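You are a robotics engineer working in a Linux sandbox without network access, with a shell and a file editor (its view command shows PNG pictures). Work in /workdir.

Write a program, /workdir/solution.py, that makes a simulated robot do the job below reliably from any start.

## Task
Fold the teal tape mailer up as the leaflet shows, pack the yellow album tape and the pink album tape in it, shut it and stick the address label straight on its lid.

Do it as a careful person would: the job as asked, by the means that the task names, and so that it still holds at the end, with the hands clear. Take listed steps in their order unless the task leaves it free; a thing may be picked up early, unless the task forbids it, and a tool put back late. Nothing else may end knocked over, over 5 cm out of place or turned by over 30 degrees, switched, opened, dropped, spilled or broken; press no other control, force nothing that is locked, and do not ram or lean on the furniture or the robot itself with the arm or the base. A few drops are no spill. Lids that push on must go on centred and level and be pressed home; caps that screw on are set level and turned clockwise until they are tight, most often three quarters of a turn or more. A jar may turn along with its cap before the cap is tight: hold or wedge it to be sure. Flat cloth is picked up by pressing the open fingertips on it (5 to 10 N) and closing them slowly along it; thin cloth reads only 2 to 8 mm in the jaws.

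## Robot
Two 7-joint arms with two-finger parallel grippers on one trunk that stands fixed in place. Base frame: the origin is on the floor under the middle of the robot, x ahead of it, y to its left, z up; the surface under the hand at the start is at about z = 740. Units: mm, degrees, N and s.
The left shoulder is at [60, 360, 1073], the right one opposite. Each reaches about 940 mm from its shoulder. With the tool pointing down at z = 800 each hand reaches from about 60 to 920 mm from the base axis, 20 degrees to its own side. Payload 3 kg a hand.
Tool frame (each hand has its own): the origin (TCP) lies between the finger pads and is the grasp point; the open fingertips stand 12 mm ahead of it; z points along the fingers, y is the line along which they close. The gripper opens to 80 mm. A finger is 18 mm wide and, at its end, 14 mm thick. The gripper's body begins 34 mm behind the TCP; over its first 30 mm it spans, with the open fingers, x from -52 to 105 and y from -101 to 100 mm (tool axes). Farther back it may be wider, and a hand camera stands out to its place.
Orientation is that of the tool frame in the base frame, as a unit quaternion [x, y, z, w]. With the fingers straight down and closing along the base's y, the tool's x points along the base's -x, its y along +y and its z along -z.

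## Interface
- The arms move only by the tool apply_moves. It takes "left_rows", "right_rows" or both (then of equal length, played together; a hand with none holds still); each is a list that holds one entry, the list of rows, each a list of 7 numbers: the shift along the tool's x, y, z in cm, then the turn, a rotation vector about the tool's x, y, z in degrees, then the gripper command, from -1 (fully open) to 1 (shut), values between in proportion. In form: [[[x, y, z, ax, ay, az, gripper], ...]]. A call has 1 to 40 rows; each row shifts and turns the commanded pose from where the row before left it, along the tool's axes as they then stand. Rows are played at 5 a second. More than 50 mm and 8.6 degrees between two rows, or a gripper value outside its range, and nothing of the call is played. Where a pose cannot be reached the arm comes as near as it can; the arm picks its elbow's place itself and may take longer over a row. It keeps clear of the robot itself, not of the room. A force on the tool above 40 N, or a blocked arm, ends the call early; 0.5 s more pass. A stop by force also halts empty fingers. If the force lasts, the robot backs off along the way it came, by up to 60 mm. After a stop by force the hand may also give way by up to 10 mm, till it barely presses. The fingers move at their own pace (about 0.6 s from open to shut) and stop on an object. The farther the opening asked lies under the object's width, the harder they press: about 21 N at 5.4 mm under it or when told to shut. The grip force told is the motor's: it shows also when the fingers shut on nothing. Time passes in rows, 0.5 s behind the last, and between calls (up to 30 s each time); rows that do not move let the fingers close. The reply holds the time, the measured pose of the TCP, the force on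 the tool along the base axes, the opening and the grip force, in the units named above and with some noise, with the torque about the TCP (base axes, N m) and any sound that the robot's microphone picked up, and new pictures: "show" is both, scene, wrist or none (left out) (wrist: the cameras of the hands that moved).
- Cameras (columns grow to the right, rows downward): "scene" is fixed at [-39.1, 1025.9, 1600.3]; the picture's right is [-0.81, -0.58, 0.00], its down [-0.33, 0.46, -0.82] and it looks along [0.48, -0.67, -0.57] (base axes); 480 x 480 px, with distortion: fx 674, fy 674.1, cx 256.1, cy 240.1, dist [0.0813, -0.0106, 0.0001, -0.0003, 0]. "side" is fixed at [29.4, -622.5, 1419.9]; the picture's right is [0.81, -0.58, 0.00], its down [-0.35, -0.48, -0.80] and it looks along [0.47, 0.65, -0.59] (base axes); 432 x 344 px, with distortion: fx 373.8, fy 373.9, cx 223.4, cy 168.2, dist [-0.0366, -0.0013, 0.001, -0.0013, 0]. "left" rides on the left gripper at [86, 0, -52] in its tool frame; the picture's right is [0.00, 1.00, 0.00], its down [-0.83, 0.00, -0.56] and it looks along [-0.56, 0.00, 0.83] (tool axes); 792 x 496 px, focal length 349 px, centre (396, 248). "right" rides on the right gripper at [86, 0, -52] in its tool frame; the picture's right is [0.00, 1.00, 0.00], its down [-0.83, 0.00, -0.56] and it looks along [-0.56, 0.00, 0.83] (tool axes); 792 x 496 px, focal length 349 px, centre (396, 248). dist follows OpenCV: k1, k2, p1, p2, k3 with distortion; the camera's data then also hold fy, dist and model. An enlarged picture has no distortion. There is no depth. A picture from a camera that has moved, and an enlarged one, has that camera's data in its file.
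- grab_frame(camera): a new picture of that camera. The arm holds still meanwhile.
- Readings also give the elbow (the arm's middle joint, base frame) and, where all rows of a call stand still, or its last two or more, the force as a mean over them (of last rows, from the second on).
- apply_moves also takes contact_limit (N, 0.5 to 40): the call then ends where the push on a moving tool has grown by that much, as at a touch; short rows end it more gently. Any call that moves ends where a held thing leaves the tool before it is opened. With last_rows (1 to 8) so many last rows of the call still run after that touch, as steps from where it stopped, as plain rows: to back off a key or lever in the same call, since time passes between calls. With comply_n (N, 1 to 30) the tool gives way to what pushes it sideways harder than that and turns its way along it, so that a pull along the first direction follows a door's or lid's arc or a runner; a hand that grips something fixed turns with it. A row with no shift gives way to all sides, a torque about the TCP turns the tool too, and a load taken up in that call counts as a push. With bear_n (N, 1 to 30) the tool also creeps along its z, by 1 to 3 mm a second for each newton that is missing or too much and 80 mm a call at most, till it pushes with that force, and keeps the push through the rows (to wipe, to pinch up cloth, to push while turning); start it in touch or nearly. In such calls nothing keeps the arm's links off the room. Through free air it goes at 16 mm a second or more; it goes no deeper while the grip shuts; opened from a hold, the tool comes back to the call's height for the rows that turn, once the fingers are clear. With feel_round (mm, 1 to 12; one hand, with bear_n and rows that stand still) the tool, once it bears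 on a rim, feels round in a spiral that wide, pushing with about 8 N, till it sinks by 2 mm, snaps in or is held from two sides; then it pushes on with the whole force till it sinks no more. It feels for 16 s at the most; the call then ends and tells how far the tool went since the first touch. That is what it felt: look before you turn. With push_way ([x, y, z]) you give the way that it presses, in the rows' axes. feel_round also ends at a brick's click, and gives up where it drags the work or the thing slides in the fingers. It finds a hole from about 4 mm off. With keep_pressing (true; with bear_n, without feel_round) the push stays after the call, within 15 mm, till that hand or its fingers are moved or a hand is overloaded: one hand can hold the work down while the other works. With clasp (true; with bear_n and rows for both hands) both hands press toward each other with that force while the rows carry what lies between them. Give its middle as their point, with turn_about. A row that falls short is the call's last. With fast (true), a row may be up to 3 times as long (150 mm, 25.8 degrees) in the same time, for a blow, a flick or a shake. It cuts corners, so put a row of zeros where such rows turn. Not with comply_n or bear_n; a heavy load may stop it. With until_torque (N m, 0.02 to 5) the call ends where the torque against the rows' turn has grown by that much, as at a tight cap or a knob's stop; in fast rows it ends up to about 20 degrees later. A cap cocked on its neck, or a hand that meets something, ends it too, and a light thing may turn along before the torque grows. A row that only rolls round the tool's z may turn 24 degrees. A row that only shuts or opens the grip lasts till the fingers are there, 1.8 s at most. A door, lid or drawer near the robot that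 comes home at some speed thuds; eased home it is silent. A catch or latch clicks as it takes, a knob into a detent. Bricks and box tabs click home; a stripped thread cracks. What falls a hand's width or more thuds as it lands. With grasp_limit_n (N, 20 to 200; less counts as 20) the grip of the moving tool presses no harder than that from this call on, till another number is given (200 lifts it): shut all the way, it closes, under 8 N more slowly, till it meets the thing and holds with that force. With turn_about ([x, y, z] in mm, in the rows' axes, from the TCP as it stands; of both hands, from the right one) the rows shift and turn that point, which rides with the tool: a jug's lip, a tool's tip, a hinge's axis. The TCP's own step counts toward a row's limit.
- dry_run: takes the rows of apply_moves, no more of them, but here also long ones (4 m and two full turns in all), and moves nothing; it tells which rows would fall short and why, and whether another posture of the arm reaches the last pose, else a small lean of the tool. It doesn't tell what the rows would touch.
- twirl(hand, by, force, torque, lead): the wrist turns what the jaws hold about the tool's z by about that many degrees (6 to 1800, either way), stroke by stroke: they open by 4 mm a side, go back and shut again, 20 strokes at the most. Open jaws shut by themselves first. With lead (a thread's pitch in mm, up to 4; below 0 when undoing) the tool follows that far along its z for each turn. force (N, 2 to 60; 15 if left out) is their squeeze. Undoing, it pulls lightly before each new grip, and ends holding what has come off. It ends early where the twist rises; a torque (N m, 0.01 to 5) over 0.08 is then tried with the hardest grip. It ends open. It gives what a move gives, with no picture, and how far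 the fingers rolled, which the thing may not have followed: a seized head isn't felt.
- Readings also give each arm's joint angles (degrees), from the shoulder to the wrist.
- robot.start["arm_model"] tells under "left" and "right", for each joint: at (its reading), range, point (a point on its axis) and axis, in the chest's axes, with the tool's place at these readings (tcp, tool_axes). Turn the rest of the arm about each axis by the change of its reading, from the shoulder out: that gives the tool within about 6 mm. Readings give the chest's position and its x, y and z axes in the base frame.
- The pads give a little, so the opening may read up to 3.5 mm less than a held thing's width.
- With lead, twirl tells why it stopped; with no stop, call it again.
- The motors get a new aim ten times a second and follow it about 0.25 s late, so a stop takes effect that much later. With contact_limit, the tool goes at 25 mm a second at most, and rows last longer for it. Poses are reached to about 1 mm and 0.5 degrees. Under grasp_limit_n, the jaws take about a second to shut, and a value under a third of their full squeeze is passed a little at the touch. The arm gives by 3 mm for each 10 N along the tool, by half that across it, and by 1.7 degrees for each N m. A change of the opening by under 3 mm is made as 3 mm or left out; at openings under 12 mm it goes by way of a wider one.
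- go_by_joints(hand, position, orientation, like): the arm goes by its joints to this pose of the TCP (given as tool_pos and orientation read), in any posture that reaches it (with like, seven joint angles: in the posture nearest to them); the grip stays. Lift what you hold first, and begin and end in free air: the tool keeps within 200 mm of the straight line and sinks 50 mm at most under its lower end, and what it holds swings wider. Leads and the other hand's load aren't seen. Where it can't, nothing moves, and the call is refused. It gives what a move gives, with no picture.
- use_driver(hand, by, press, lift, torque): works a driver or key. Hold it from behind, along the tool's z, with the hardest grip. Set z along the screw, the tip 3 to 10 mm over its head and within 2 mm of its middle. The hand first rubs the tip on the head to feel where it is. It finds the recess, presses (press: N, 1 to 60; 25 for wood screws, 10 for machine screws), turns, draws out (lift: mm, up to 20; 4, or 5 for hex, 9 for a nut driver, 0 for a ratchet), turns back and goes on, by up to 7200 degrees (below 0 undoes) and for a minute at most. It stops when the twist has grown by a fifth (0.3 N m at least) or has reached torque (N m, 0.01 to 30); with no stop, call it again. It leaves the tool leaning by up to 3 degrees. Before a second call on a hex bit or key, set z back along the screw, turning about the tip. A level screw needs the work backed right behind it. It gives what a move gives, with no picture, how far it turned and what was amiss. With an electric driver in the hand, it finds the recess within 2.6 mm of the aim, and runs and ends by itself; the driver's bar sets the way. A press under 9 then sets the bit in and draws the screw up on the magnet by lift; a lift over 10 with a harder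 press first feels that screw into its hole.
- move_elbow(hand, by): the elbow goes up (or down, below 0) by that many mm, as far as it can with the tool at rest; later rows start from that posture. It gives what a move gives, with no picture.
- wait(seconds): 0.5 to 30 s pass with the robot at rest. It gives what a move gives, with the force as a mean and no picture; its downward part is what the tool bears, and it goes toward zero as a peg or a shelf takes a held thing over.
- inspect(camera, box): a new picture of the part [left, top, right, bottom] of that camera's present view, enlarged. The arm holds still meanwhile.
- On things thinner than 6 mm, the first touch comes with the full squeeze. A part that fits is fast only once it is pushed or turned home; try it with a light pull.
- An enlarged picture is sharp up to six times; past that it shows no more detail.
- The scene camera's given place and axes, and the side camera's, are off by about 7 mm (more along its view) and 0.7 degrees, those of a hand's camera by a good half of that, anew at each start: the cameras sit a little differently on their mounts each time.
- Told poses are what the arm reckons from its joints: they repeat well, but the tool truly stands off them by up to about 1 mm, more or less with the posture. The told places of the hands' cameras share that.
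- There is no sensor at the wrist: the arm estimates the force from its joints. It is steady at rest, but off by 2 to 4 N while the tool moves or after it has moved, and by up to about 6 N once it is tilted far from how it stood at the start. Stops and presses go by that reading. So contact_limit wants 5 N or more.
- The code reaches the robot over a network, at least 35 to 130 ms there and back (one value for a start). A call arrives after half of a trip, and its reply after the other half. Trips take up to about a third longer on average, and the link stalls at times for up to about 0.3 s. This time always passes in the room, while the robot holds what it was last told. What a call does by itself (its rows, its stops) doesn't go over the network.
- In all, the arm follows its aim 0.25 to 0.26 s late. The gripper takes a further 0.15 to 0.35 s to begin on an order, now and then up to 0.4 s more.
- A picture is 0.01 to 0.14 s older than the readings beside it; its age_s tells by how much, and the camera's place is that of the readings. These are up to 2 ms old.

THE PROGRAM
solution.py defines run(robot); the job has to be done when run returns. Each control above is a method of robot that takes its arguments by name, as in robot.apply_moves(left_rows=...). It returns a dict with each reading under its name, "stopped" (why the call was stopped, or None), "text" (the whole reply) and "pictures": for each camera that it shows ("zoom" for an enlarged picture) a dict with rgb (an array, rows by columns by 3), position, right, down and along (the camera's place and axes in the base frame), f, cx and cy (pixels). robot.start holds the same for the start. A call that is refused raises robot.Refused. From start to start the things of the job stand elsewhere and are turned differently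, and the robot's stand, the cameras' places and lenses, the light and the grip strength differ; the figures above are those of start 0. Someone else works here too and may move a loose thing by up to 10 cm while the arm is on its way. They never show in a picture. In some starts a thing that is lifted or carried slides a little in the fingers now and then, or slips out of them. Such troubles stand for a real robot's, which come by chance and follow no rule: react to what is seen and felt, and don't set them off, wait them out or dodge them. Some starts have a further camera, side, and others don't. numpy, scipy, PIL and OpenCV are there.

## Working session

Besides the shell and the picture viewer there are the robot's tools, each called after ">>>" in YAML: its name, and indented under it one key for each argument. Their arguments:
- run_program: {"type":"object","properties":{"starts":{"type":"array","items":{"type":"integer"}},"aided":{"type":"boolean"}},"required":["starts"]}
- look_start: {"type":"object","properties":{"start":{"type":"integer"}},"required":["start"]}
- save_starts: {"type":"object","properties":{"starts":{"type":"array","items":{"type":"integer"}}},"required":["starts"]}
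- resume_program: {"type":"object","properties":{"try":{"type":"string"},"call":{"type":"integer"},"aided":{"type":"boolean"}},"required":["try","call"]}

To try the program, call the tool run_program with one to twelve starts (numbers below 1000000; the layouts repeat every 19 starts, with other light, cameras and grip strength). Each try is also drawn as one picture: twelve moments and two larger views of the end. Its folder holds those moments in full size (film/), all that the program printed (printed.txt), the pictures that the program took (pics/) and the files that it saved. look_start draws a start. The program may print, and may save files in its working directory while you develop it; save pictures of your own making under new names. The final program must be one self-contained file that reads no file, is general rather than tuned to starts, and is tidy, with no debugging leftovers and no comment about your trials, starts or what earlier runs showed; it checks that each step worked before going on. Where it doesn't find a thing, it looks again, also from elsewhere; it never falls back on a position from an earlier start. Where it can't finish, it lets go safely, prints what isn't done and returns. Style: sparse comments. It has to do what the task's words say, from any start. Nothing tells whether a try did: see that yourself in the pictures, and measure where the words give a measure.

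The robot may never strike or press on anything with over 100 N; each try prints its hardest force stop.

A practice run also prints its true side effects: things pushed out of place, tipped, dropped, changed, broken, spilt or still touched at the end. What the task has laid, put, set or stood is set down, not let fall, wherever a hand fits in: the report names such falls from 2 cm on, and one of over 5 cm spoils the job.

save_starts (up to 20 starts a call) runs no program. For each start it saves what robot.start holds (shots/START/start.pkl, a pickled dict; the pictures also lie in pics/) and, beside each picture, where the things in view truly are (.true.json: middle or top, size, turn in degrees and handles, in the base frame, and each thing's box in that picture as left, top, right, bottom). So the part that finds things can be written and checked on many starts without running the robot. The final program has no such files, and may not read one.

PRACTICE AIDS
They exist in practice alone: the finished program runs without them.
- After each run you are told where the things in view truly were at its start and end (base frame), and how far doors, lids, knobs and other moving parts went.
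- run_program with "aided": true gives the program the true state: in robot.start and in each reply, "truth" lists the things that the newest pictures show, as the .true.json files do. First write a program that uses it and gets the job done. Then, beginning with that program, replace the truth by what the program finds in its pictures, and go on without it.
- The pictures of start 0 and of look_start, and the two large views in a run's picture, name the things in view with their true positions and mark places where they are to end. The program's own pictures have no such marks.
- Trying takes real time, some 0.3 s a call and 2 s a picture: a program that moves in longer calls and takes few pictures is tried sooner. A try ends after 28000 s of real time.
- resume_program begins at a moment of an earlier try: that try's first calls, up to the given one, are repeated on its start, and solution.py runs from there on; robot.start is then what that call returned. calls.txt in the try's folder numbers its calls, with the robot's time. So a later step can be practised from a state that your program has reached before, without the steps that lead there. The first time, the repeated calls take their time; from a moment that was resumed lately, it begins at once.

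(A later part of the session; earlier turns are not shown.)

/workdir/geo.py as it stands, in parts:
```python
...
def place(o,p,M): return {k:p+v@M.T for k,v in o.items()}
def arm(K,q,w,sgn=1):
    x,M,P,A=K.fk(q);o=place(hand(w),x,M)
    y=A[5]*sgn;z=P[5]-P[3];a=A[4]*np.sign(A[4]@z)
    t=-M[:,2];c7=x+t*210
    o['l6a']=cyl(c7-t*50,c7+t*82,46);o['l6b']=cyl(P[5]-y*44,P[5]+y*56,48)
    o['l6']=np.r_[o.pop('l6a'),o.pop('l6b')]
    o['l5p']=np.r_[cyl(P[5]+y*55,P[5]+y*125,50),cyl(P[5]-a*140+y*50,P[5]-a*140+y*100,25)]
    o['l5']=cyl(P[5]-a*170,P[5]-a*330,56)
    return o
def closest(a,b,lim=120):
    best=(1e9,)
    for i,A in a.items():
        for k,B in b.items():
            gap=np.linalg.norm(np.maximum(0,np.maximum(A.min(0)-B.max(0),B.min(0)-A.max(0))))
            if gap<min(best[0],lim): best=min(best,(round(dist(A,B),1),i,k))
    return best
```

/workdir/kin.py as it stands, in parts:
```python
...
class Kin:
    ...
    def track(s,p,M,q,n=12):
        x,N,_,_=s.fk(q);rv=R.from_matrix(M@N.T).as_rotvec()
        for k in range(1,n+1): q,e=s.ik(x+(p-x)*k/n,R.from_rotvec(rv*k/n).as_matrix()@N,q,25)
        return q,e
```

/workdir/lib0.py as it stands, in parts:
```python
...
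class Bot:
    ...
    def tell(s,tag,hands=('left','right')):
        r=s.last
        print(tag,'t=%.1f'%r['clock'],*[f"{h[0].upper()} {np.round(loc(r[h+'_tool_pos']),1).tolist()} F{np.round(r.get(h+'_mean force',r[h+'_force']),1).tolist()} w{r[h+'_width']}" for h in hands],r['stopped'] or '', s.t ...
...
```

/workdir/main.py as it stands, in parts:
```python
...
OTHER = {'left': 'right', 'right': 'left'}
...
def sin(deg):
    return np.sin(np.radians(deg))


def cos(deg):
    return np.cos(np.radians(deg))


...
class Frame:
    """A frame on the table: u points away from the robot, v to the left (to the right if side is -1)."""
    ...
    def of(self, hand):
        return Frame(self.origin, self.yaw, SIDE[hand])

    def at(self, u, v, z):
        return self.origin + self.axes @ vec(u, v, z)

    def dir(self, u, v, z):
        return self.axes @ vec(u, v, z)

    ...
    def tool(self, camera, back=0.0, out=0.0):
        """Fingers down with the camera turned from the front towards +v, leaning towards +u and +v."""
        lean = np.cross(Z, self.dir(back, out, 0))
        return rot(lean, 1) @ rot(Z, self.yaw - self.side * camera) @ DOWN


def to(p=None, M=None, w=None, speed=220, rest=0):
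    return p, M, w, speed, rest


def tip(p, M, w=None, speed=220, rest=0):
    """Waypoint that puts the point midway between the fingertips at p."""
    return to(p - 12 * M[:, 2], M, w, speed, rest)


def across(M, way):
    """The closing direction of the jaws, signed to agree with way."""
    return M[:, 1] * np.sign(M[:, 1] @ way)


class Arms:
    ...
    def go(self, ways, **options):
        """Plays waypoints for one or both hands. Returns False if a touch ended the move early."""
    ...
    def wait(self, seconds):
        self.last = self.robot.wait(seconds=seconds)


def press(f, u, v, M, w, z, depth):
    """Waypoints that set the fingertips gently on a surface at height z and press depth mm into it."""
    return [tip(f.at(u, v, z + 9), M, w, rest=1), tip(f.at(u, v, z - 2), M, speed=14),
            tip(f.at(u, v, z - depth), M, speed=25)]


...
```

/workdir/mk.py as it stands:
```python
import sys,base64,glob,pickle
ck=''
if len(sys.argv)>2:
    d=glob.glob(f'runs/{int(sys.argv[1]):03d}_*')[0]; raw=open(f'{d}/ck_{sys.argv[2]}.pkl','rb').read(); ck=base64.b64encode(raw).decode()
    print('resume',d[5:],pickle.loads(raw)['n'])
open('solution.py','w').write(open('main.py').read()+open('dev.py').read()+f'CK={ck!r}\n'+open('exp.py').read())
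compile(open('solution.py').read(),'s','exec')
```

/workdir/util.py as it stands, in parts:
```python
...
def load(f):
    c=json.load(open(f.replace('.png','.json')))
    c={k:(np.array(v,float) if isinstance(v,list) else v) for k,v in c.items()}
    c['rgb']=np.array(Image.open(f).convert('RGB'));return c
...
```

```bash
cd /workdir; cat > an22c.py <<'E'
from geo import *
import pickle
L=pickle.load(open('an22.pkl','rb'));K={h:Kin(h) for h in('left','right')}
def cl(l,sl,sr,back=0):
    sg={'left':sl,'right':sr}
    q=l['q']
    if back: q,_=K[l['mov']].track(l['pb']-back*l['d'],l['M'],q,2)
    return closest(arm(K[l['fix']],l['qf'],0,sg[l['fix']]),arm(K[l['mov']],q,0,sg[l['mov']]))
for l in L[:72:2]:
    print(l['fix'],*[tuple(map(str,cl(l,*s,20))) for s in((1,1),(-1,1),(1,-1))])
E
python3 an22c.py
```

```text
left ('16.6', 'body', 'body') ('12.8', 'l5p', 'l6') ('16.6', 'body', 'body')
left ('0.0', 'body', 'body') ('0.0', 'body', 'body') ('0.0', 'body', 'body')
left ('7.2', 'cam', 'body') ('7.2', 'cam', 'body') ('7.2', 'cam', 'body')
left ('35.6', 'cam', 'body') ('30.8', 'l5p', 'body') ('35.6', 'cam', 'body')
left ('0.0', 'body', 'f+u') ('0.0', 'body', 'f+u') ('0.0', 'body', 'f+u')
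left ('0.0', 'body', 'f-u') ('0.0', 'body', 'f-u') ('0.0', 'body', 'f-u')
left ('0.0', 'body', 'body') ('0.0', 'body', 'body') ('0.0', 'body', 'body')
left ('0.0', 'body', 'f+') ('0.0', 'body', 'f+') ('0.0', 'body', 'f+')
left ('67.2', 'l6', 'body') ('15.7', 'l5p', 'body') ('67.2', 'l6', 'body')
left ('66.2', 'l6', 'body') ('16.1', 'l5p', 'body') ('66.2', 'l6', 'body')
left ('42.5', 'body', 'body') ('17.5', 'l5p', 'l7') ('42.5', 'body', 'body')
left ('73.6', 'body', 'body') ('32.7', 'l5p', 'body') ('73.6', 'body', 'body')
left ('0.0', 'body', 'body') ('0.0', 'body', 'body') ('0.0', 'body', 'body')
left ('79.8', 'body', 'body') ('10.7', 'l5p', 'l6') ('79.8', 'body', 'body')
left ('0.0', 'body', 'body') ('0.0', 'body', 'body') ('0.0', 'body', 'body')
left ('0.0', 'body', 'f-u') ('0.0', 'body', 'f-u') ('0.0', 'body', 'f-u')
left ('0.0', 'f+u', 'body') ('0.0', 'f+u', 'body') ('0.0', 'f+u', 'body')
left ('8.8', 'body', 'body') ('8.8', 'body', 'body') ('8.8', 'body', 'body')
left ('52.0', 'l6', 'body') ('19.9', 'l5p', 'l7') ('52.0', 'l6', 'body')
left ('47.4', 'body', 'body') ('12.7', 'l5p', 'l6') ('47.4', 'body', 'body')
left ('16.2', 'l7', 'body') ('0.0', 'l5p', 'l5p') ('16.2', 'l7', 'body')
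left ('0.0', 'f-u', 'body') ('0.0', 'f-u', 'body') ('0.0', 'f-u', 'body')
left ('5.0', 'l6', 'l5p') ('0.0', 'l6', 'l5p') ('18.6', 'l6', 'l6')
left ('0.0', 'l7', 'l5p') ('0.0', 'l7', 'l5p') ('14.4', 'l6', 'l6')
left ('0.0', 'body', 'body') ('0.0', 'body', 'body') ('0.0', 'body', 'body')
left ('4.5', 'l6', 'l5p') ('0.0', 'l6', 'l5p') ('6.9', 'body', 'body')
left ('54.8', 'l6', 'body') ('17.1', 'l5p', 'body') ('54.8', 'l6', 'body')
left ('43.7', 'l6', 'body') ('10.5', 'l5p', 'l7') ('43.7', 'l6', 'body')
left ('4.6', 'l6', 'l5p') ('4.6', 'l6', 'l5p') ('13.1', 'body', 'body')
left ('0.0', 'body', 'body') ('0.0', 'body', 'body') ('0.0', 'body', 'body')
left ('0.0', 'body', 'body') ('0.0', 'body', 'body') ('0.0', 'body', 'body')
left ('0.0', 'body', 'body') ('0.0', 'body', 'body') ('0.0', 'body', 'body')
left ('0.0', 'l6', 'l5p') ('0.0', 'l6', 'l5p') ('31.4', 'l7', 'body')
left ('33.1', 'body', 'f+') ('33.1', 'body', 'f+') ('33.1', 'body', 'f+')
left ('0.0', 'body', 'body') ('0.0', 'body', 'body') ('0.0', 'body', 'body')
right ('13.3', 'l5p', 'l6') ('13.3', 'l5p', 'l6') ('79.9', 'l5', 'l6')
```

```bash
cd /workdir; sed -i 's/^def arm(K,q,w,sgn=1):/def arm(K,q,w,sgn=None):\n    sgn=sgn or (-1 if K.P[0,1]>0 else 1)/' geo.py
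cat > t1.py <<'E'
from geo import *
from main import *
K={h:Kin(h) for h in('left','right')}
def A(h,p,M,w):
    q,e=K[h].track(p-12*M[:,2],M,K[h].at,20); return arm(K[h],q,w),q.round(0),e
B=Frame((568,45,740),-1);L,Rr=B.of('left'),B.of('right')
print(A('left',L.at(150,20,3),L.tool(90,0,10),80)[1],A('right',Rr.at(-109,20,81),Rr.tool(90),0)[1])
for B in Frame((568,45,740),0),Frame((551,123,740),0),Frame((454,15,740),0),Frame((360,60,740),0),Frame((500,-80,740),0):
  L,Rr=B.of('left'),B.of('right');print(B.origin)
  for nm,(lp,lM) in {'b12':(L.at(102,22,5),L.tool(0,12)),'b20':(L.at(102,22,5),L.tool(0,20)),'b30':(L.at(102,22,5),L.tool(0,30))}.items():
    a,q,e=A('left',lp,lM,80)
    o=[]
    for u,v,z,bk in((-130,25,0,0),(-112,25,75,0),(-100,25,90,0),(-100,25,90,-15),(-76+35,60,90+20,-30),(-76+35,40,90+20,-30)):
        b,q2,e2=A('right',Rr.at(u,v,z),Rr.tool(90,bk),0 if v==25 else 80)
        c=closest(a,b);o.append(f'{c[0]:.0f} {c[1]}-{c[2]}' if len(c)>1 else '-')
    print('  ',nm,round(e,3),o)
E
python3 t1.py
```

```text
[  7.  57.  20.  84. -11.  38. -65.] [ 26.  25.  17. 126. -14.  31. -35.]
[568.  45. 740.]
   b12 0.0 ['27 l5p-l6', '12 l5p-l6', '4 l5p-l6', '7 l5p-body', '0 l5p-body', '0 l5p-body']
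   b20 0.0 ['47 cam-body', '30 l5p-l6', '22 l5p-l6', '42 l5p-body', '4 l5p-body', '4 l5p-body']
   b30 0.0 ['62 cam-body', '52 cam-body', '43 l5p-l6', '68 l5p-body', '35 l5p-body', '29 l5p-body']
[551. 123. 740.]
   b12 0.0 ['33 l5p-l6', '4 l5p-l6', '0 l5p-l6', '14 l5p-body', '0 l5p-body', '0 l5p-body']
   b20 0.0 ['47 cam-body', '29 l5p-l6', '18 l5p-l6', '48 l5p-body', '10 l5p-body', '10 l5p-body']
   b30 0.0 ['62 cam-body', '52 cam-body', '49 l5p-l6', '75 cam-body', '44 l5p-body', '44 l5p-body']
[454.  15. 740.]
   b12 0.0 ['37 cam-body', '21 l5p-body', '3 l5p-body', '2 l5p-body', '0 l5p-body', '0 l5p-body']
   b20 0.0 ['47 cam-body', '42 cam-body', '27 l5p-body', '39 l5p-body', '3 l5p-body', '2 l5p-body']
   b30 0.0 ['62 cam-body', '52 cam-body', '50 cam-body', '75 cam-body', '44 l5p-body', '44 l5p-body']
[360.  60. 740.]
   b12 0.0 ['37 cam-body', '21 l5p-body', '3 l5p-body', '3 l5p-body', '0 l5p-body', '0 l5p-body']
   b20 0.0 ['47 cam-body', '42 cam-body', '27 l5p-body', '40 l5p-body', '3 l5p-body', '3 l5p-body']
   b30 0.0 ['62 cam-body', '52 cam-body', '50 cam-body', '75 cam-body', '46 l5p-body', '46 l5p-body']
[500. -80. 740.]
   b12 0.0 ['37 cam-body', '21 l5p-body', '3 l5p-body', '0 l5p-body', '0 l5p-body', '0 l5p-body']
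   b20 0.0 ['47 cam-body', '42 cam-body', '25 l5p-body', '35 l5p-body', '10 l5p-body', '0 l5p-body']
   b30 0.0 ['62 cam-body', '52 cam-body', '50 cam-body', '73 l5p-body', '43 l5p-body', '39 l5p-body']
```

```bash
cd /workdir; cat > exp.py <<'E'
def raise_front(j,A):
    B=OTHER[A]; a,b=j.box.of(A),j.box.of(B)
    MA,MB=a.tool(0,back=30),b.tool(90)
    j.go({A:[tip(a.at(100,22,40),MA,80)]+press(a,100,22,MA,80,7.3,8),B:[tip(b.at(-140,25,120),b.tool(60),0),tip(b.at(-140,25,30),MB)]})
    j.tell('hold',A)
    j.go({B:press(b,-138,25,MB,0,0,1)+[tip(b.at(-128,25,-0.5),MB,speed=12)]}); j.tell('push',B)
    def edge(t,r,v): return b.at(56.5-r*cos(t),v,r*sin(t))
    for t,s,l in ((3,12,0),(10,40,0),(20,60,-6),(30,60,-12)):
        M=b.tool(90,l)
        j.go({B:[tip(edge(t,170.5-t/20,25)-14*across(M,b.dir(1,0,0)),M,speed=s)]}); j.tell(f'a{t}',B)
    j.arms.wait(2)
    def pad(p,lean,w,d=0,**k):
        M=b.tool(90,lean); return tip(p+across(M,b.dir(1,0,0))*w/2+d*M[:,2],M,w,**k)
    j.go({B:[tip(b.at(-140,25,60),b.tool(90,-12),speed=100),pad(b.at(-132,50,45),-15,44),pad(b.at(-130,50,7),-15,44,speed=80)]}); j.tell('hop',B)
    j.mark('hop')
    j.go({B:[pad(b.at(-114,50,7),-15,44,speed=30)]}); j.tell('under',B)
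    for t,l in ((12,-18),(22,-24),(32,-30),(40,-35)):
        j.go({B:[pad(edge(t,172,50),l,44,10,speed=60)]}); j.tell(f's{t}',B)
    j.go({B:[pad(edge(40,172,50),-35,24,12),pad(edge(40,171,50),-35,0,16,speed=15,rest=3)]}); j.tell('pinch',A,B)
    j.zoom('side',size=450)
    j.mark('pinch')
def experiment(j):
    j.truebox(); raise_front(j,'left')
E
python3 mk.py
```

```text
(no output)
```

>>> run_program:
  starts: [0]
  aided: true

```text
start 0: the program ran to its end; ended at 24 s after 15 calls; force stops 0; side effects: tape mailer front is still touched; tape mailer back is still touched; picture: runs/027_start0/film.png
truly, at the start (base frame, mm): teal tape mailer middle [568.0, 45.0, 741.0], turned -91.0 degrees; yellow album tape middle [468.0, -349.0, 783.0], turned -136.0 degrees; teal tape mailer inside top [572.0, 45.0, 743.0], turned -91.0 degrees; pink album tape middle [516.0, -400.0, 783.0], turned -136.0 degrees; address label middle [470.0, 382.0, 815.0], turned -85.0 degrees; teal tape mailer left wall top middle [572.0, 198.0, 741.0], turned to 0.0 degrees (shut 90.0, open 0.0); teal tape mailer left outer wall middle [571.0, 164.0, 741.0], turned to -0.0 degrees (shut 90.0, open 0.0); teal tape mailer left inner wall middle [573.0, 231.0, 741.0], turned to 0.0 degrees (shut 90.0, open 0.0); teal tape mailer left back ear middle [657.0, 153.0, 741.0], turned to 0.0 degrees (shut 90.0, open 0.0); teal tape mailer left front ear middle [485.0, 156.0, 741.0], turned to -0.0 degrees (shut 90.0, open 0.0); tape holder middle [492.0, -375.0, 751.0], turned -136.0 degrees; teal tape mailer left lid wing middle [744.0, 140.0, 741.0], turned to 0.0 degrees (shut 90.0, open 0.0); mailer leaflet middle [766.0, 390.0, 873.0], turned -88.0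 degrees; teal tape mailer back wall middle [656.0, 43.0, 741.0], turned to -0.0 degrees (shut 90.0, open 0.0); label feeder middle [508.0, 385.0, 777.0], turned -85.0 degrees; teal tape mailer front wall middle [482.0, 47.0, 741.0], turned to 0.0 degrees (shut 90.0, open 0.0)
truly, at the end (base frame, mm): teal tape mailer middle [579.0, 44.0, 773.0], turned -91.0 degrees; yellow album tape middle [468.0, -349.0, 783.0], turned -136.0 degrees; teal tape mailer inside top [584.0, 44.0, 773.0], turned -91.0 degrees; pink album tape middle [516.0, -400.0, 783.0], turned -136.0 degrees; address label middle [470.0, 382.0, 815.0], turned -85.0 degrees; teal tape mailer back wall middle [658.0, 42.0, 742.0], turned to 31.3 degrees (shut 90.0, open 0.0); teal tape mailer front wall middle [513.0, 45.0, 827.0], turned to 18.0 degrees (shut 90.0, open 0.0); teal tape mailer right front ear middle [511.0, -65.0, 827.0], turned to 0.0 degrees (shut 90.0, open 0.0); teal tape mailer lid middle [743.0, 41.0, 742.0], turned to 1.7 degrees (shut 90.0, open 0.0); teal tape mailer left back ear middle [658.0, 152.0, 742.0], turned to 0.0 degrees (shut 90.0, open 0.0); teal tape mailer left lid wing middle [745.0, 140.0, 742.0], turned to 0.2 degrees (shut 90.0, open 0.0); teal tape mailer right outer wall middle [577.0, -75.0, 773.0], turned to 0.0 degrees (shut 90.0, open 0.0); teal tape mailer right back ear middle [654.0, -68.0, 742.0], turned to 0.0 degrees (shut 90.0, open 0.0); teal tape mailer left outer wall middle [582.0, 163.0, 773.0], turned to 0.0 degrees (shut 90.0, open 0.0); teal tape mailer right lid wing middle [742.0, -59.0, 742.0], turned to 0.1 degrees (shut 90.0, open 0.0); teal tape mailer tuck flap middle [824.0, 39.0, 742.0], turned to -0.0 degrees (shut 90.0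, open 0.0)
truly, parts that move: teal tape mailer left wall top turns from 90 (shut) to 0 (open) degrees: 0 at the start, 0 to 0 on the way, 0 at the end; teal tape mailer left outer wall turns from 90 (shut) to 0 (open) degrees: -0 at the start, -0 to -0 on the way, 0 at the end; teal tape mailer left inner wall turns from 90 (shut) to 0 (open) degrees: 0 at the start, 0 to 0 on the way, 0 at the end; teal tape mailer left back ear turns from 90 (shut) to 0 (open) degrees: 0 at the start, 0 to 0 on the way, 0 at the end; teal tape mailer left front ear turns from 90 (shut) to 0 (open) degrees: -0 at the start, -0 to -0 on the way, 0 at the end; teal tape mailer left lid wing turns from 90 (shut) to 0 (open) degrees: 0 at the start, 0 to 0.2 on the way, 0.2 at the end; teal tape mailer back wall turns from 90 (shut) to 0 (open) degrees: -0 at the start, -0 to 32.8 on the way, 31.3 at the end; teal tape mailer front wall turns from 90 (shut) to 0 (open) degrees: 0 at the start, 0 to 18 on the way, 18 at the end
hold #1 t4 L(100.8,21.4,7.5) F(-7,2,19) w79.8 box(1,-1,2) y0 t0
push #2 t7 R(-130.0,-25.2,0.6) F(-5,-1,2) w0.0 box(1,-1,2) y0 t0
a3 #3 t8 R(-129.2,-25.2,8.9) F(-2,-1,-0) w0.0 box(2,-1,4) y0 t3 bw=3
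a10 #4 t9 R(-126.5,-25.5,29.1) F(-3,-0,-2) w0.0 box(3,-1,10) y0 t9 bw=8 fw=2
a20 #5 t10 R(-119.6,-25.5,56.4) F(-5,-5,-0) w0.0 box(5,-1,20) y0 t16 bw=14 fw=6 lid=2
a30 #6 t11 R(-106.5,-25.3,82.6) F(-7,-2,2) w0.0 box(8,-1,27) y0 t26 bw=26 fw=8
hop #8 t16 R(-109.1,-50.1,13.8) F(-1,-1,-2) w44.0 box(2,-1,7) y0 t6 bw=5
[ck hop #8]
under #9 t17 R(-93.1,-50.4,13.6) F(1,-1,-1) w44.0 box(2,-1,7) y0 t6 bw=5
s12 #10 t18 R(-89.5,-49.7,34.1) F(-3,-0,-1) w44.7 box(3,-1,12) y0 t11 bw=11
s22 #11 t19 R(-80.9,-50.3,65.2) F(-3,-1,0) w44.8 box(6,-1,21) y0 t20 bw=20 fw=2
s32 #12 t20 R(-66.4,-49.8,94.2) F(-0,0,1) w44.5 box(10,-1,32) y0 t30 bw=27 fw=4 lid=2
s40 #13 t22 R(-52.4,-50.4,115.7) F(0,0,0) w44.4 box(14,-1,40) y0 t37 bw=33 fw=5 lid=4
pinch #14 t24 L(102.6,21.2,7.7) F(-1,2,18) w79.8 R(-64.7,-49.6,97.5) F(3,3,-0) w3.1 box(11,-1,33) y0 t33 bw=31 fw=18 lid=2
[ck pinch #15]
```

```bash
cd /workdir; ls runs/027_start0/pics; python3 -c "
from PIL import Image
import glob
for f in glob.glob('runs/027_start0/pics/*.png'): print(f,Image.open(f).size)"
```

```text
000_left.json
000_left.png
000_right.json
000_right.png
000_scene.json
000_scene.png
000_side.json
000_side.png
018_zoom.json
018_zoom.png
runs/027_start0/pics/000_scene.png (480, 480)
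runs/027_start0/pics/000_left.png (792, 496)
runs/027_start0/pics/018_zoom.png (432, 343)
runs/027_start0/pics/000_right.png (792, 496)
runs/027_start0/pics/000_side.png (432, 344)
```

View /workdir/runs/027_start0/pics/018_zoom.png

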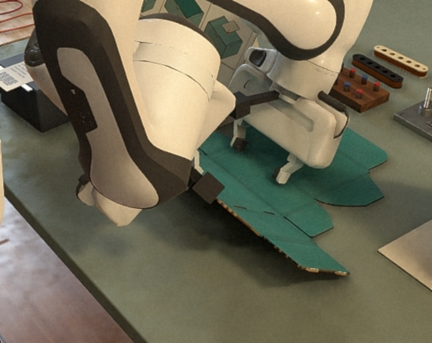

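```bash
cd /workdir; python3 - <<'E'
s=open('exp.py').read()
s=s[:s.index('def experiment')]
s+='''
def wall(b,t,lean,w=None,up=40,low=0,v=50,**k):
    M=b.tool(90,lean); return tip(b.at(56.5-113*cos(t),v,1.4+113*sin(t)-low)-up*M[:,2],M,w,**k)
def stand_front(j,A):
    B=OTHER[A]; a,b=j.box.of(A),j.box.of(B)
    for t,l in ((22,-25),(10,-12),(0,0)):
        j.go({B:[wall(b,t,l,up=46,low=-1,speed=80)]}); j.tell(f'W{t}',A,B)
    j.go({B:[wall(b,0,0,14,up=46,rest=3),wall(b,0,0,up=38,speed=50),wall(b,0,0,0,up=38,rest=4)]}); j.tell('regrip',A,B)
    MA=a.tool(0,30)
    j.go({A:[tip(a.at(110,30,40),MA),tip(a.at(130,60,120),MA)]}); j.tell('free',A,B)
def slide(j,B,goal):
    j.box=goal
    j.go({B:[wall(goal.of(B),0,0,up=38,speed=90)]}); j.tell('slid',B)
def page(j,A):
    B=OTHER[A]; a,b=j.box.of(A),j.box.of(B); MA=a.tool(0,30)
    j.go({A:[tip(a.at(200,22,60),MA)]+press(a,200,22,MA,80,7.3,7)}); j.tell('lid',A,B)
    j.mark('lid')
    for t,l in ((10,0),(25,-5),(40,-10),(55,-15),(70,-20),(80,-20)):
        j.go({B:[wall(b,t,l,up=38,speed=90)]}); j.tell(f'T{t}',B)
    j.go({A:[tip(a.at(205,30,30),MA),tip(a.at(200,120,200),a.tool(0,20)),tip(a.at(50,280,280),a.tool(45))]}); j.tell('off',B)
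    for t,l in ((95,-10),(110,0),(125,10),(138,20)):
        j.go({B:[wall(b,t-7,l-5,up=38,low=1,speed=90),wall(b,t,l,up=38,low=1,speed=90)]}); j.tell(f'T{t}',B)
    j.arms.wait(5); j.zoom('side',size=450)
    j.mark('over')
    for t,l,lo in ((120,0,0),(100,-20,0),(80,-30,0),(60,-30,0),(40,-22,0),(20,-10,0),(0,0,0)):
        j.go({B:[wall(b,t,l,up=38,low=lo,speed=120)]}); j.tell(f'T{t}',B)
    j.zoom('side',size=450)
    j.mark('turned')
def experiment(j):
    stand_front(j,'left'); slide(j,'right',Frame((460,10,740),0)); page(j,'left')
'''
open('exp.py','w').write(s)
E
python3 mk.py 27 pinch
```

```text
resume 027_start0 15
```

>>> resume_program:
  try: "027_start0"
  call: 15
  aided: true

```text
start 0: the program ran to its end; ended at 62 s after 27 calls; force stops 1, the hardest at 40 N; side effects: tape mailer front is still touched; picture: runs/028_start0/film.png
truly, at the start (base frame, mm): teal tape mailer middle [568.0, 45.0, 741.0], turned -91.0 degrees; yellow album tape middle [468.0, -349.0, 783.0], turned -136.0 degrees; teal tape mailer inside top [572.0, 45.0, 743.0], turned -91.0 degrees; pink album tape middle [516.0, -400.0, 783.0], turned -136.0 degrees; address label middle [470.0, 382.0, 815.0], turned -85.0 degrees; teal tape mailer left wall top middle [572.0, 198.0, 741.0], turned to 0.0 degrees (shut 90.0, open 0.0); teal tape mailer left outer wall middle [571.0, 164.0, 741.0], turned to -0.0 degrees (shut 90.0, open 0.0); teal tape mailer left inner wall middle [573.0, 231.0, 741.0], turned to 0.0 degrees (shut 90.0, open 0.0); teal tape mailer left back ear middle [657.0, 153.0, 741.0], turned to 0.0 degrees (shut 90.0, open 0.0); teal tape mailer left front ear middle [485.0, 156.0, 741.0], turned to -0.0 degrees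 (shut 90.0, open 0.0); tape holder middle [492.0, -375.0, 751.0], turned -136.0 degrees; teal tape mailer left lid wing middle [744.0, 140.0, 741.0], turned to 0.0 degrees (shut 90.0, open 0.0); mailer leaflet middle [766.0, 390.0, 873.0], turned -88.0 degrees; teal tape mailer back wall middle [656.0, 43.0, 741.0], turned to -0.0 degrees (shut 90.0, open 0.0); label feeder middle [508.0, 385.0, 777.0], turned -85.0 degrees; teal tape mailer front wall middle [482.0, 47.0, 741.0], turned to 0.0 degrees (shut 90.0, open 0.0)
truly, at the end (base frame, mm): teal tape mailer middle [465.0, 9.0, 742.0], turned -90.0 degrees; yellow album tape middle [468.0, -349.0, 783.0], turned -136.0 degrees; teal tape mailer inside top [469.0, 9.0, 743.0], turned -90.0 degrees; pink album tape middle [516.0, -400.0, 783.0], turned -136.0 degrees; address label middle [470.0, 382.0, 815.0], turned -85.0 degrees; teal tape mailer front wall middle [407.0, 9.0, 772.0], turned to 86.1 degrees (shut 90.0, open 0.0); teal tape mailer right front ear middle [406.0, -101.0, 771.0], turned to 0.0 degrees (shut 90.0, open 0.0); teal tape mailer right outer wall middle [465.0, -110.0, 742.0], turned to 0.4 degrees (shut 90.0, open 0.0); teal tape mailer right wall top middle [464.0, -144.0, 742.0], turned to 0.0 degrees (shut 90.0, open 0.0); teal tape mailer back wall middle [549.0, 9.0, 755.0], turned to 27.5 degrees (shut 90.0, open 0.0); teal tape mailer right inner wall middle [464.0, -177.0, 743.0], turned to -0.0 degrees (shut 90.0, open 0.0); teal tape mailer right back ear middle [547.0, -101.0, 755.0], turned to 0.3 degrees (shut 90.0, open 0.0); teal tape mailer left front ear middle [408.0, 119.0, 771.0], turned to 0.0 degrees (shut 90.0, open 0.0); teal tape mailer left outer wall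 middle [466.0, 128.0, 742.0], turned to 0.2 degrees (shut 90.0, open 0.0); teal tape mailer left back ear middle [548.0, 118.0, 755.0], turned to 0.0 degrees (shut 90.0, open 0.0); teal tape mailer left wall top middle [466.0, 162.0, 742.0], turned to -0.0 degrees (shut 90.0, open 0.0)
truly, parts that move: teal tape mailer left wall top turns from 90 (shut) to 0 (open) degrees: 0 at the start, 0 to 0 on the way, -0 at the end; teal tape mailer left outer wall turns from 90 (shut) to 0 (open) degrees: -0 at the start, -0 to 0.6 on the way, 0.2 at the end; teal tape mailer left inner wall turns from 90 (shut) to 0 (open) degrees: 0 at the start, 0 to 0 on the way, 0 at the end; teal tape mailer left back ear turns from 90 (shut) to 0 (open) degrees: 0 at the start, 0 to 0.1 on the way, 0 at the end; teal tape mailer left front ear turns from 90 (shut) to 0 (open) degrees: -0 at the start, -0 to -0 on the way, 0 at the end; teal tape mailer left lid wing turns from 90 (shut) to 0 (open) degrees: 0 at the start, 0 to 0.2 on the way, 0.2 at the end; teal tape mailer back wall turns from 90 (shut) to 0 (open) degrees: -0 at the start, -0 to 73.6 on the way, 27.5 at the end; teal tape mailer front wall turns from 90 (shut) to 0 (open) degrees: 0 at the start, -0.1 to 89 on the way, 86.1 at the end
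W22 #16 t25 L(102.4,21.1,7.6) F(-1,1,18) w79.8 R(-66.7,-49.8,87.8) F(2,3,-1) w3.4 box(8,-1,26) y0 t25 bw=25 fw=34
W10 #17 t26 L(102.4,21.1,7.6) F(-1,2,18) w79.8 R(-64.2,-49.8,69.0) F(2,-1,0) w2.9 box(4,-1,14) y0 t13 bw=12 fw=62
W0 #18 t27 L(102.4,21.1,7.5) F(-2,2,19) w79.8 R(-56.8,-49.7,49.8) F(-2,-0,0) w2.8 box(2,-1,4) y0 t2 bw=2 fw=85
regrip #19 t30 L(102.4,21.1,7.5) F(-0,2,17) w79.8 R(-55.9,-49.7,45.2) F(-1,-0,10) w2.8 box(2,-1,1) y0 t0 fw=89
free #20 t31 L(129.8,60.5,120.0) F(0,-1,-1) w79.9 R(-55.8,-49.7,45.2) F(-1,-0,9) w2.8 box(2,-1,1) y0 t0 bw=6 fw=89
slid #21 t33 R(-53.8,-49.5,44.8) F(2,0,11) w3.4 box(9,0,1) y0 t0 bw=7 fw=84
lid #22 t36 L(200.0,21.8,7.3) F(-9,4,20) w79.9 R(-54.0,-49.5,44.8) F(3,0,10) w3.4 box(8,0,1) y0 t0 fw=84
[ck lid #22]
T10 #23 t37 R(-53.0,-49.8,60.4) F(5,0,-2) w3.4 box(9,0,9) y0 t8 bw=8 fw=76
T25 #24 t38 R(-48.5,-50.2,88.0) F(3,2,-2) w2.9 box(12,0,26) y0 t19 bw=13 fw=63 lid=6
T40 #25 t39 R(-37.7,-50.3,112.1) F(-2,-1,0) w2.7 box(18,-1,40) y0 t31 bw=23 fw=50 lid=8
T55 #26 t40 R(-20.8,-50.4,132.0) F(-6,-3,3) w3.2 box(26,-1,49) y0 t45 bw=38 fw=35 lid=7
T70 #27 t41 R(2.6,-50.2,144.8) F(-4,-2,4) w3.2 box(40,-1,52) y0 t62 bw=62 fw=13
T80 #28 t42 R(22.4,-50.5,152.2) F(-5,-1,7) w2.9 box(50,0,56) y0 t74 bw=74
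off #29 t44 R(24.2,-50.3,148.7) F(2,-0,-2) w2.7 box(78,0,66) y0 t47 bw=39 fw=24
T95 #30 t46 R(60.1,-50.7,151.1) F(-0,0,-2) w2.7 box(107,-1,66) y0 t47 bw=39 fw=33
T110 #31 t47 R(94.8,-50.2,145.5) F(0,-1,-1) w2.7 box(132,0,58) y0 t50 bw=44 fw=40
T125 #32 t48 R(128.1,-50.7,130.9) F(-0,-1,1) w2.7 box(159,-1,45) y0 t49 bw=48 fw=51
T138 #33 t49 R(154.0,-49.8,113.8) F(-2,-2,2) w2.7 box(183,0,37) y0 t38 bw=38 fw=72
[ck over #35]
T120 #36 t56 R(113.4,-50.5,137.6) F(2,-1,-2) w2.7 box(154,-1,54) y0 t45 bw=40 fw=45
T100 #37 t57 R(63.2,-50.5,148.7) F(1,0,0) w2.7 box(120,-1,69) y0 t43 bw=34 fw=27
T80 #38 t58 R(18.1,-50.4,145.6) F(0,1,-0) w2.7 box(84,-1,71) y0 t40 bw=31 fw=20
T60 #39 t59 R(-18.8,-51.1,132.8) F(1,0,-1) w2.7 box(48,-2,60) y0 t38 bw=31 fw=23
T40 #40 t60 R(-43.8,-49.6,109.5) F(-1,1,-1) w2.7 box(19,0,36) y0 t35 bw=34 fw=33
T20 #41 t61 R(-56.2,-50.4,78.8) F(0,-0,-0) w2.7 box(7,0,19) y0 t17 bw=28 fw=61
FAILED stopped in row 2 (right hand): the force on the tool passed its limit at 40 N (the readings are from after the stop); the commanded pose is now the measured one
fail #42 t62 L(50.2,280.1,280.1) F(0,0,1) w79.9 R(-54.7,-50.3,46.5) F(-0,-2,2) w2.8 box(5,-1,2) y0 t0 bw=28 fw=86
```

```bash
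cd /workdir; python3 - <<'E'
s=open('exp.py').read()
s=s[:s.index('def wall(')]
s+='''
def wall(b,t,lean,w=None,up=38,low=0,v=50,**k):
    M=b.tool(90,lean); r=113-low; return tip(b.at(56.5-r*cos(t),v,1.4+r*sin(t))-up*M[:,2],M,w,**k)
def grip(w): return to(w=w)
def stand_front(j,A):
    B=OTHER[A]; a,b=j.box.of(A),j.box.of(B)
    j.go({B:[wall(b,t,l,up=47,speed=80) for t,l in ((22,-25),(10,-12),(0,0))]}); j.tell('W',A,B)
    j.go({B:[grip(14)]}); j.tell('open',B)
    j.go({B:[wall(b,0,0,speed=40,rest=1)]}); j.tell('down',B)
    j.go({B:[grip(0)]}); j.tell('regrip',A,B)
    MA=a.tool(0,30)
    j.go({A:[tip(a.at(110,30,40),MA),tip(a.at(130,60,120),MA)]}); j.tell('free',A,B)
def slide(j,B,goal):
    b=j.box.of(B); j.box=goal
    j.go({B:[wall(b,0,0,up=40),wall(goal.of(B),0,0,up=40,speed=90),wall(goal.of(B),0,0)]}); j.tell('slid',B)
def page(j,A):
    B=OTHER[A]; a,b=j.box.of(A),j.box.of(B); MA=a.tool(0,30)
    j.go({A:[tip(a.at(245,25,60),MA,60)]+press(a,245,25,MA,60,7.3,7)}); j.tell('lid',A,B)
    j.mark('lid')
    for t,l in ((10,0),(25,0),(40,0),(55,-5),(70,-10),(85,-15),(100,-15)):
        j.go({B:[wall(b,t,l,speed=90)]}); j.tell(f'T{t}',B)
    j.go({B:[wall(b,100,-15,low=5,speed=20)]}); j.tell('load',B)
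    j.go({A:[tip(a.at(255,30,30),MA),tip(a.at(230,120,200),a.tool(0,20)),tip(a.at(50,280,280),a.tool(45))]}); j.tell('off',B)
    for t,l in ((112,0),(125,12),(138,22)):
        j.go({B:[wall(b,t-7,l-6,low=4,speed=90),wall(b,t,l,low=3,speed=90)]}); j.tell(f'T{t}',B)
    j.arms.wait(5); j.zoom('side',size=450)
    j.mark('over')
    for t,l,lo in ((120,0,0),(100,-20,0),(80,-30,0),(60,-30,0),(40,-22,0),(20,-10,0),(4,0,0)):
        j.go({B:[wall(b,t,l,low=lo,speed=120)]}); j.tell(f'T{t}',B)
    j.go({B:[wall(b,0,0,speed=15)]}); j.tell('T0',B)
    j.zoom('side',size=450)
    j.mark('turned')
def experiment(j):
    stand_front(j,'left'); slide(j,'right',Frame((460,10,740),0)); page(j,'left')
'''
open('exp.py','w').write(s)
E
python3 mk.py 27 pinch
```

```text
resume 027_start0 15
```

>>> resume_program:
  try: "027_start0"
  call: 15
  aided: true

```text
start 0: the program ran to its end; ended at 34 s after 7 calls; force stops 0; side effects: tape mailer front is still touched; picture: runs/029_start0/film.png
truly, at the start (base frame, mm): teal tape mailer middle [568.0, 45.0, 741.0], turned -91.0 degrees; yellow album tape middle [468.0, -349.0, 783.0], turned -136.0 degrees; teal tape mailer inside top [572.0, 45.0, 743.0], turned -91.0 degrees; pink album tape middle [516.0, -400.0, 783.0], turned -136.0 degrees; address label middle [470.0, 382.0, 815.0], turned -85.0 degrees; teal tape mailer left wall top middle [572.0, 198.0, 741.0], turned to 0.0 degrees (shut 90.0, open 0.0); teal tape mailer left outer wall middle [571.0, 164.0, 741.0], turned to -0.0 degrees (shut 90.0, open 0.0); teal tape mailer left inner wall middle [573.0, 231.0, 741.0], turned to 0.0 degrees (shut 90.0, open 0.0); teal tape mailer left back ear middle [657.0, 153.0, 741.0],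 turned to 0.0 degrees (shut 90.0, open 0.0); teal tape mailer left front ear middle [485.0, 156.0, 741.0], turned to -0.0 degrees (shut 90.0, open 0.0); tape holder middle [492.0, -375.0, 751.0], turned -136.0 degrees; teal tape mailer left lid wing middle [744.0, 140.0, 741.0], turned to 0.0 degrees (shut 90.0, open 0.0); mailer leaflet middle [766.0, 390.0, 873.0], turned -88.0 degrees; teal tape mailer back wall middle [656.0, 43.0, 741.0], turned to -0.0 degrees (shut 90.0, open 0.0); label feeder middle [508.0, 385.0, 777.0], turned -85.0 degrees; teal tape mailer front wall middle [482.0, 47.0, 741.0], turned to 0.0 degrees (shut 90.0, open 0.0)
truly, at the end (base frame, mm): teal tape mailer middle [460.0, 9.0, 751.0], turned -90.0 degrees; yellow album tape middle [468.0, -349.0, 783.0], turned -136.0 degrees; teal tape mailer inside top [464.0, 9.0, 752.0], turned -90.0 degrees; pink album tape middle [516.0, -400.0, 783.0], turned -136.0 degrees; address label middle [470.0, 382.0, 815.0], turned -85.0 degrees; teal tape mailer front wall middle [404.0, 9.0, 791.0], turned to 79.3 degrees (shut 90.0, open 0.0); teal tape mailer right front ear middle [404.0, -101.0, 790.0], turned to 0.0 degrees (shut 90.0, open 0.0); teal tape mailer right outer wall middle [460.0, -110.0, 752.0], turned to 0.7 degrees (shut 90.0, open 0.0); teal tape mailer right wall top middle [460.0, -144.0, 752.0], turned to -0.0 degrees (shut 90.0, open 0.0); teal tape mailer left lid wing middle [632.0, 109.0, 744.0], turned to 0.2 degrees (shut 90.0, open 0.0); teal tape mailer tuck flap middle [713.0, 9.0, 746.0], turned to -0.0 degrees (shut 90.0, open 0.0); teal tape mailer right inner wall middle [460.0, -177.0, 753.0], turned to -0.0 degrees (shut 90.0, open 0.0); teal tape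 mailer lid middle [632.0, 9.0, 744.0], turned to 0.3 degrees (shut 90.0, open 0.0); teal tape mailer back wall middle [546.0, 9.0, 742.0], turned to 11.0 degrees (shut 90.0, open 0.0); teal tape mailer left front ear middle [404.0, 119.0, 790.0], turned to 0.0 degrees (shut 90.0, open 0.0); teal tape mailer right back ear middle [545.0, -101.0, 742.0], turned to 0.0 degrees (shut 90.0, open 0.0)
truly, parts that move: teal tape mailer left wall top turns from 90 (shut) to 0 (open) degrees: 0 at the start, 0 to 0 on the way, 0 at the end; teal tape mailer left outer wall turns from 90 (shut) to 0 (open) degrees: -0 at the start, -0 to 0.8 on the way, 0.8 at the end; teal tape mailer left inner wall turns from 90 (shut) to 0 (open) degrees: 0 at the start, 0 to 0 on the way, 0 at the end; teal tape mailer left back ear turns from 90 (shut) to 0 (open) degrees: 0 at the start, 0 to 0.1 on the way, 0.1 at the end; teal tape mailer left front ear turns from 90 (shut) to 0 (open) degrees: -0 at the start, -0 to -0 on the way, 0 at the end; teal tape mailer left lid wing turns from 90 (shut) to 0 (open) degrees: 0 at the start, 0 to 0.2 on the way, 0.2 at the end; teal tape mailer back wall turns from 90 (shut) to 0 (open) degrees: -0 at the start, -0 to 31.3 on the way, 11 at the end; teal tape mailer front wall turns from 90 (shut) to 0 (open) degrees: 0 at the start, 0 to 85.2 on the way, 79.3 at the end
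W #16 t26 L(102.4,21.1,7.5) F(-2,2,19) w79.8 R(-57.2,-49.5,50.1) F(1,2,1) w2.8 box(2,-1,4) y0 t2 bw=2 fw=85
open #17 t27 R(-57.1,-50.4,49.4) F(-1,-0,0) w14.3 box(3,-1,10) y0 t9 bw=9 fw=70
down #18 t28 R(-57.0,-50.6,40.6) F(-2,0,0) w14.4 box(3,-1,11) y0 t9 bw=9 fw=68
regrip #19 t29 L(102.4,21.1,7.5) F(-1,2,18) w79.8 R(-54.4,-49.9,41.1) F(2,1,0) w3.1 box(3,-1,12) y0 t10 bw=10 fw=77
free #20 t30 L(129.8,60.7,119.5) F(-0,1,1) w79.9 R(-56.7,-50.2,40.4) F(1,-0,-0) w2.9 box(0,-1,11) y0 t10 bw=10 fw=79
slid #21 t33 R(-56.4,-49.9,41.1) F(-1,-1,0) w2.9 box(0,-1,12) y0 t10 bw=11 fw=79
FAILED left hand out of reach, approached as far as the arm can: row 1 (row 1: the arm is stretched; short by 11.0 mm and 0.0 degrees)
fail #22 t34 L(238.6,78.5,106.0) F(-0,-0,2) w60.1 R(-56.3,-49.9,40.3) F(-1,-1,-0) w2.9 box(0,-1,11) y0 t10 bw=11 fw=79
```

```bash
cd /workdir; cat lay.py; python3 - <<'E'
import json,glob
for f in glob.glob('shots/3/pics/*.true.json')[:1]:
    d=json.load(open(f)); print(type(d), d.keys() if isinstance(d,dict) else '')
    for t in (d['things'] if isinstance(d,dict) and 'things' in d else d): print(t)
E
```

```text
import json,glob,numpy as np,cv2
def things(s):
    T={}
    for f in glob.glob(f'shots/{s}/pics/*.true.json'):
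        for t in json.load(open(f))['things']: T[t['name']]=t
    return T
half=[(-117.5,0),(-117.5,85.5),(-115.5,113),(-100,137),(-60,137),(-58,88),(-58,150),(-51,216),(51,216),(58,150),(58,88),(60,137),(100,137),(115.5,113),(117,80),(140,115),(165,129),(203,129),(221,78),(227,73),(275,73),(282.5,60),(282.5,0)]
OUT=np.array(half+[(u,-v) for u,v in half[::-1]])
def R2(a): a=np.radians(a); return np.array([[np.cos(a),-np.sin(a)],[np.sin(a),np.cos(a)]])
if __name__=='__main__':
    names=set()
    W,H=400,300;sc=0.3
    M=np.full((H*5,W*4,3),255,np.uint8)
    for s in range(19):
        T=things(s); names|=set(T)
        im=np.full((H,W,3),255,np.uint8)
        px=lambda P:np.array([[W/2-y*sc,H-(x-100)*sc] for x,y in P],np.int32)
        b=T['teal tape mailer']
        cv2.fillPoly(im,[px(OUT@R2(b['yaw']+90).T+b['centre'][:2])],(130,130,0))
        for n,t in T.items():
            if 'size' in t and 'centre' in t and 'teal' not in n:
                a,c=t['size'][:2]
                if t['tilt']==90: c=t['size'][2]
                P=np.array([[-a,-c],[a,-c],[a,c],[-a,c]])/2@R2(t['yaw']).T+t['centre'][:2]
                cv2.polylines(im,[px(P)],True,(0,0,200) if 'label' in n else (0,0,0))
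        k=[n for n in T if 'leaflet' in n and 'mailer' not in n]
        if k:
            xe=T[k[0]]['centre'][0]-411; cv2.polylines(im,[px([(xe,-660),(xe,660)])],False,(200,0,0))
        cv2.polylines(im,[px([(100,0),(130,0)])],False,(200,0,0))
        cv2.putText(im,f"{s} box {b['centre'][:2]} {b['yaw']+90}",(3,14),0,0.45,(0,0,0)); cv2.rectangle(im,(0,0),(W-1,H-1),(150,150,150))
        M[s//4*H:s//4*H+H,s%4*W:s%4*W+W]=im
    cv2.imwrite('v/lay.png',M); print(names)
<class 'dict'> dict_keys(['time_s', 'things'])
{'name': 'teal tape mailer', 'centre': [420.0, -22.0, 741.0], 'size': [176.0, 113.0, 3.0], 'yaw': -91.0, 'tilt': 0, 'foot_top_z': [740.0, 743.0], 'box': [171, 176, 224, 203]}
{'name': 'yellow album tape', 'centre': [397.0, -316.0, 783.0], 'size': [109.0, 70.0, 17.0], 'yaw': -99.0, 'tilt': 90, 'foot_top_z': [748.0, 818.0], 'box': [97, 165, 132, 184]}
{'name': 'teal tape mailer inside', 'top': [424.0, -22.0, 743.0], 'size': [132.0, 86.0], 'yaw': -91.0}
{'name': 'pink album tape', 'centre': [466.0, -327.0, 783.0], 'size': [109.0, 70.0, 17.0], 'yaw': -99.0, 'tilt': 90, 'foot_top_z': [748.0, 818.0], 'box': [88, 180, 122, 189]}
{'name': 'address label', 'centre': [374.0, 387.0, 815.0], 'size': [60.0, 90.0, 0.0], 'yaw': -125.0, 'tilt': 0, 'foot_top_z': [814.0, 816.0], 'box': [303, 156, 329, 180]}
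{'name': 'pickup leaflet', 'centre': [676.0, -370.0, 873.0], 'size': [420.0, 193.0, 265.0], 'yaw': 90.0, 'tilt': 0, 'foot_top_z': [740.0, 1005.0], 'box': [-4, 187, 152, 289]}
{'name': 'mailer leaflet', 'centre': [650.0, 381.0, 873.0], 'size': [420.0, 193.0, 265.0], 'yaw': -89.0, 'tilt': 0, 'foot_top_z': [740.0, 1005.0], 'box': [254, 222, 449, 285]}
{'name': 'power tube', 'centre': [485.0, -507.0, 794.0], 'size': [33.0, 33.0, 88.0], 'yaw': -90.0, 'tilt': 0, 'foot_top_z': [749.0, 838.0], 'box': [42, 183, 54, 189]}
{'name': 'teal tape mailer left lid wing', 'centre': [595.0, 74.0, 741.0], 'handles': [[607.0, 96.0, 741.0]], 'moves': 'turns', 'axis': [1.0, -0.02, 0.0], 'pivot': [592.0, 52.0, 741.0], 'now': 0.0, 'shut_open': [90.0, 0.0], 'box': [217, 219, 234, 247]}
{'name': 'teal tape mailer left back ear', 'centre': [508.0, 86.0, 741.0], 'handles': [[504.0, 106.0, 741.0]], 'moves': 'turns', 'axis': [1.0, -0.02, 0.0], 'pivot': [509.0, 61.0, 741.0], 'now': 0.0, 'shut_open': [90.0, 0.0], 'box': [221, 204, 237, 219]}
{'name': 'tape holder', 'centre': [431.0, -321.0, 751.0], 'size': [120.0, 125.0, 22.0], 'yaw': -99.0, 'tilt': 0, 'foot_top_z': [740.0, 762.0], 'box': [99, 177, 137, 192]}
{'name': 'teal tape mailer left inner wall', 'centre': [423.0, 164.0, 741.0], 'handles': [[424.0, 186.0, 741.0]], 'moves': 'turns', 'axis': [1.0, -0.02, 0.0], 'pivot': [423.0, 134.0, 741.0], 'now': 0.0, 'shut_open': [90.0, 0.0], 'box': [242, 178, 260, 203]}
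{'name': 'teal tape mailer left wall top', 'centre': [423.0, 130.0, 741.0], 'moves': 'turns', 'axis': [1.0, -0.02, 0.0], 'pivot': [423.0, 127.0, 741.0], 'now': 0.0, 'shut_open': [90.0, 0.0], 'box': [240, 178, 242, 203]}
{'name': 'preamp tube', 'centre': [420.0, -507.0, 780.0], 'size': [22.0, 22.0, 55.0], 'yaw': -90.0, 'tilt': 0, 'foot_top_z': [753.0, 808.0], 'box': [55, 173, 64, 185]}
{'name': 'teal tape mailer left outer wall', 'centre': [422.0, 97.0, 741.0], 'moves': 'turns', 'axis': [1.0, -0.02, 0.0], 'pivot': [422.0, 66.0, 741.0], 'now': -0.0, 'shut_open': [90.0, 0.0], 'box': [223, 177, 241, 204]}
{'name': 'rectifier tube', 'centre': [485.0, -565.0, 788.0], 'size': [33.0, 33.0, 76.0], 'yaw': -90.0, 'tilt': 0, 'foot_top_z': [749.0, 826.0], 'box': [27, 184, 36, 188]}
```

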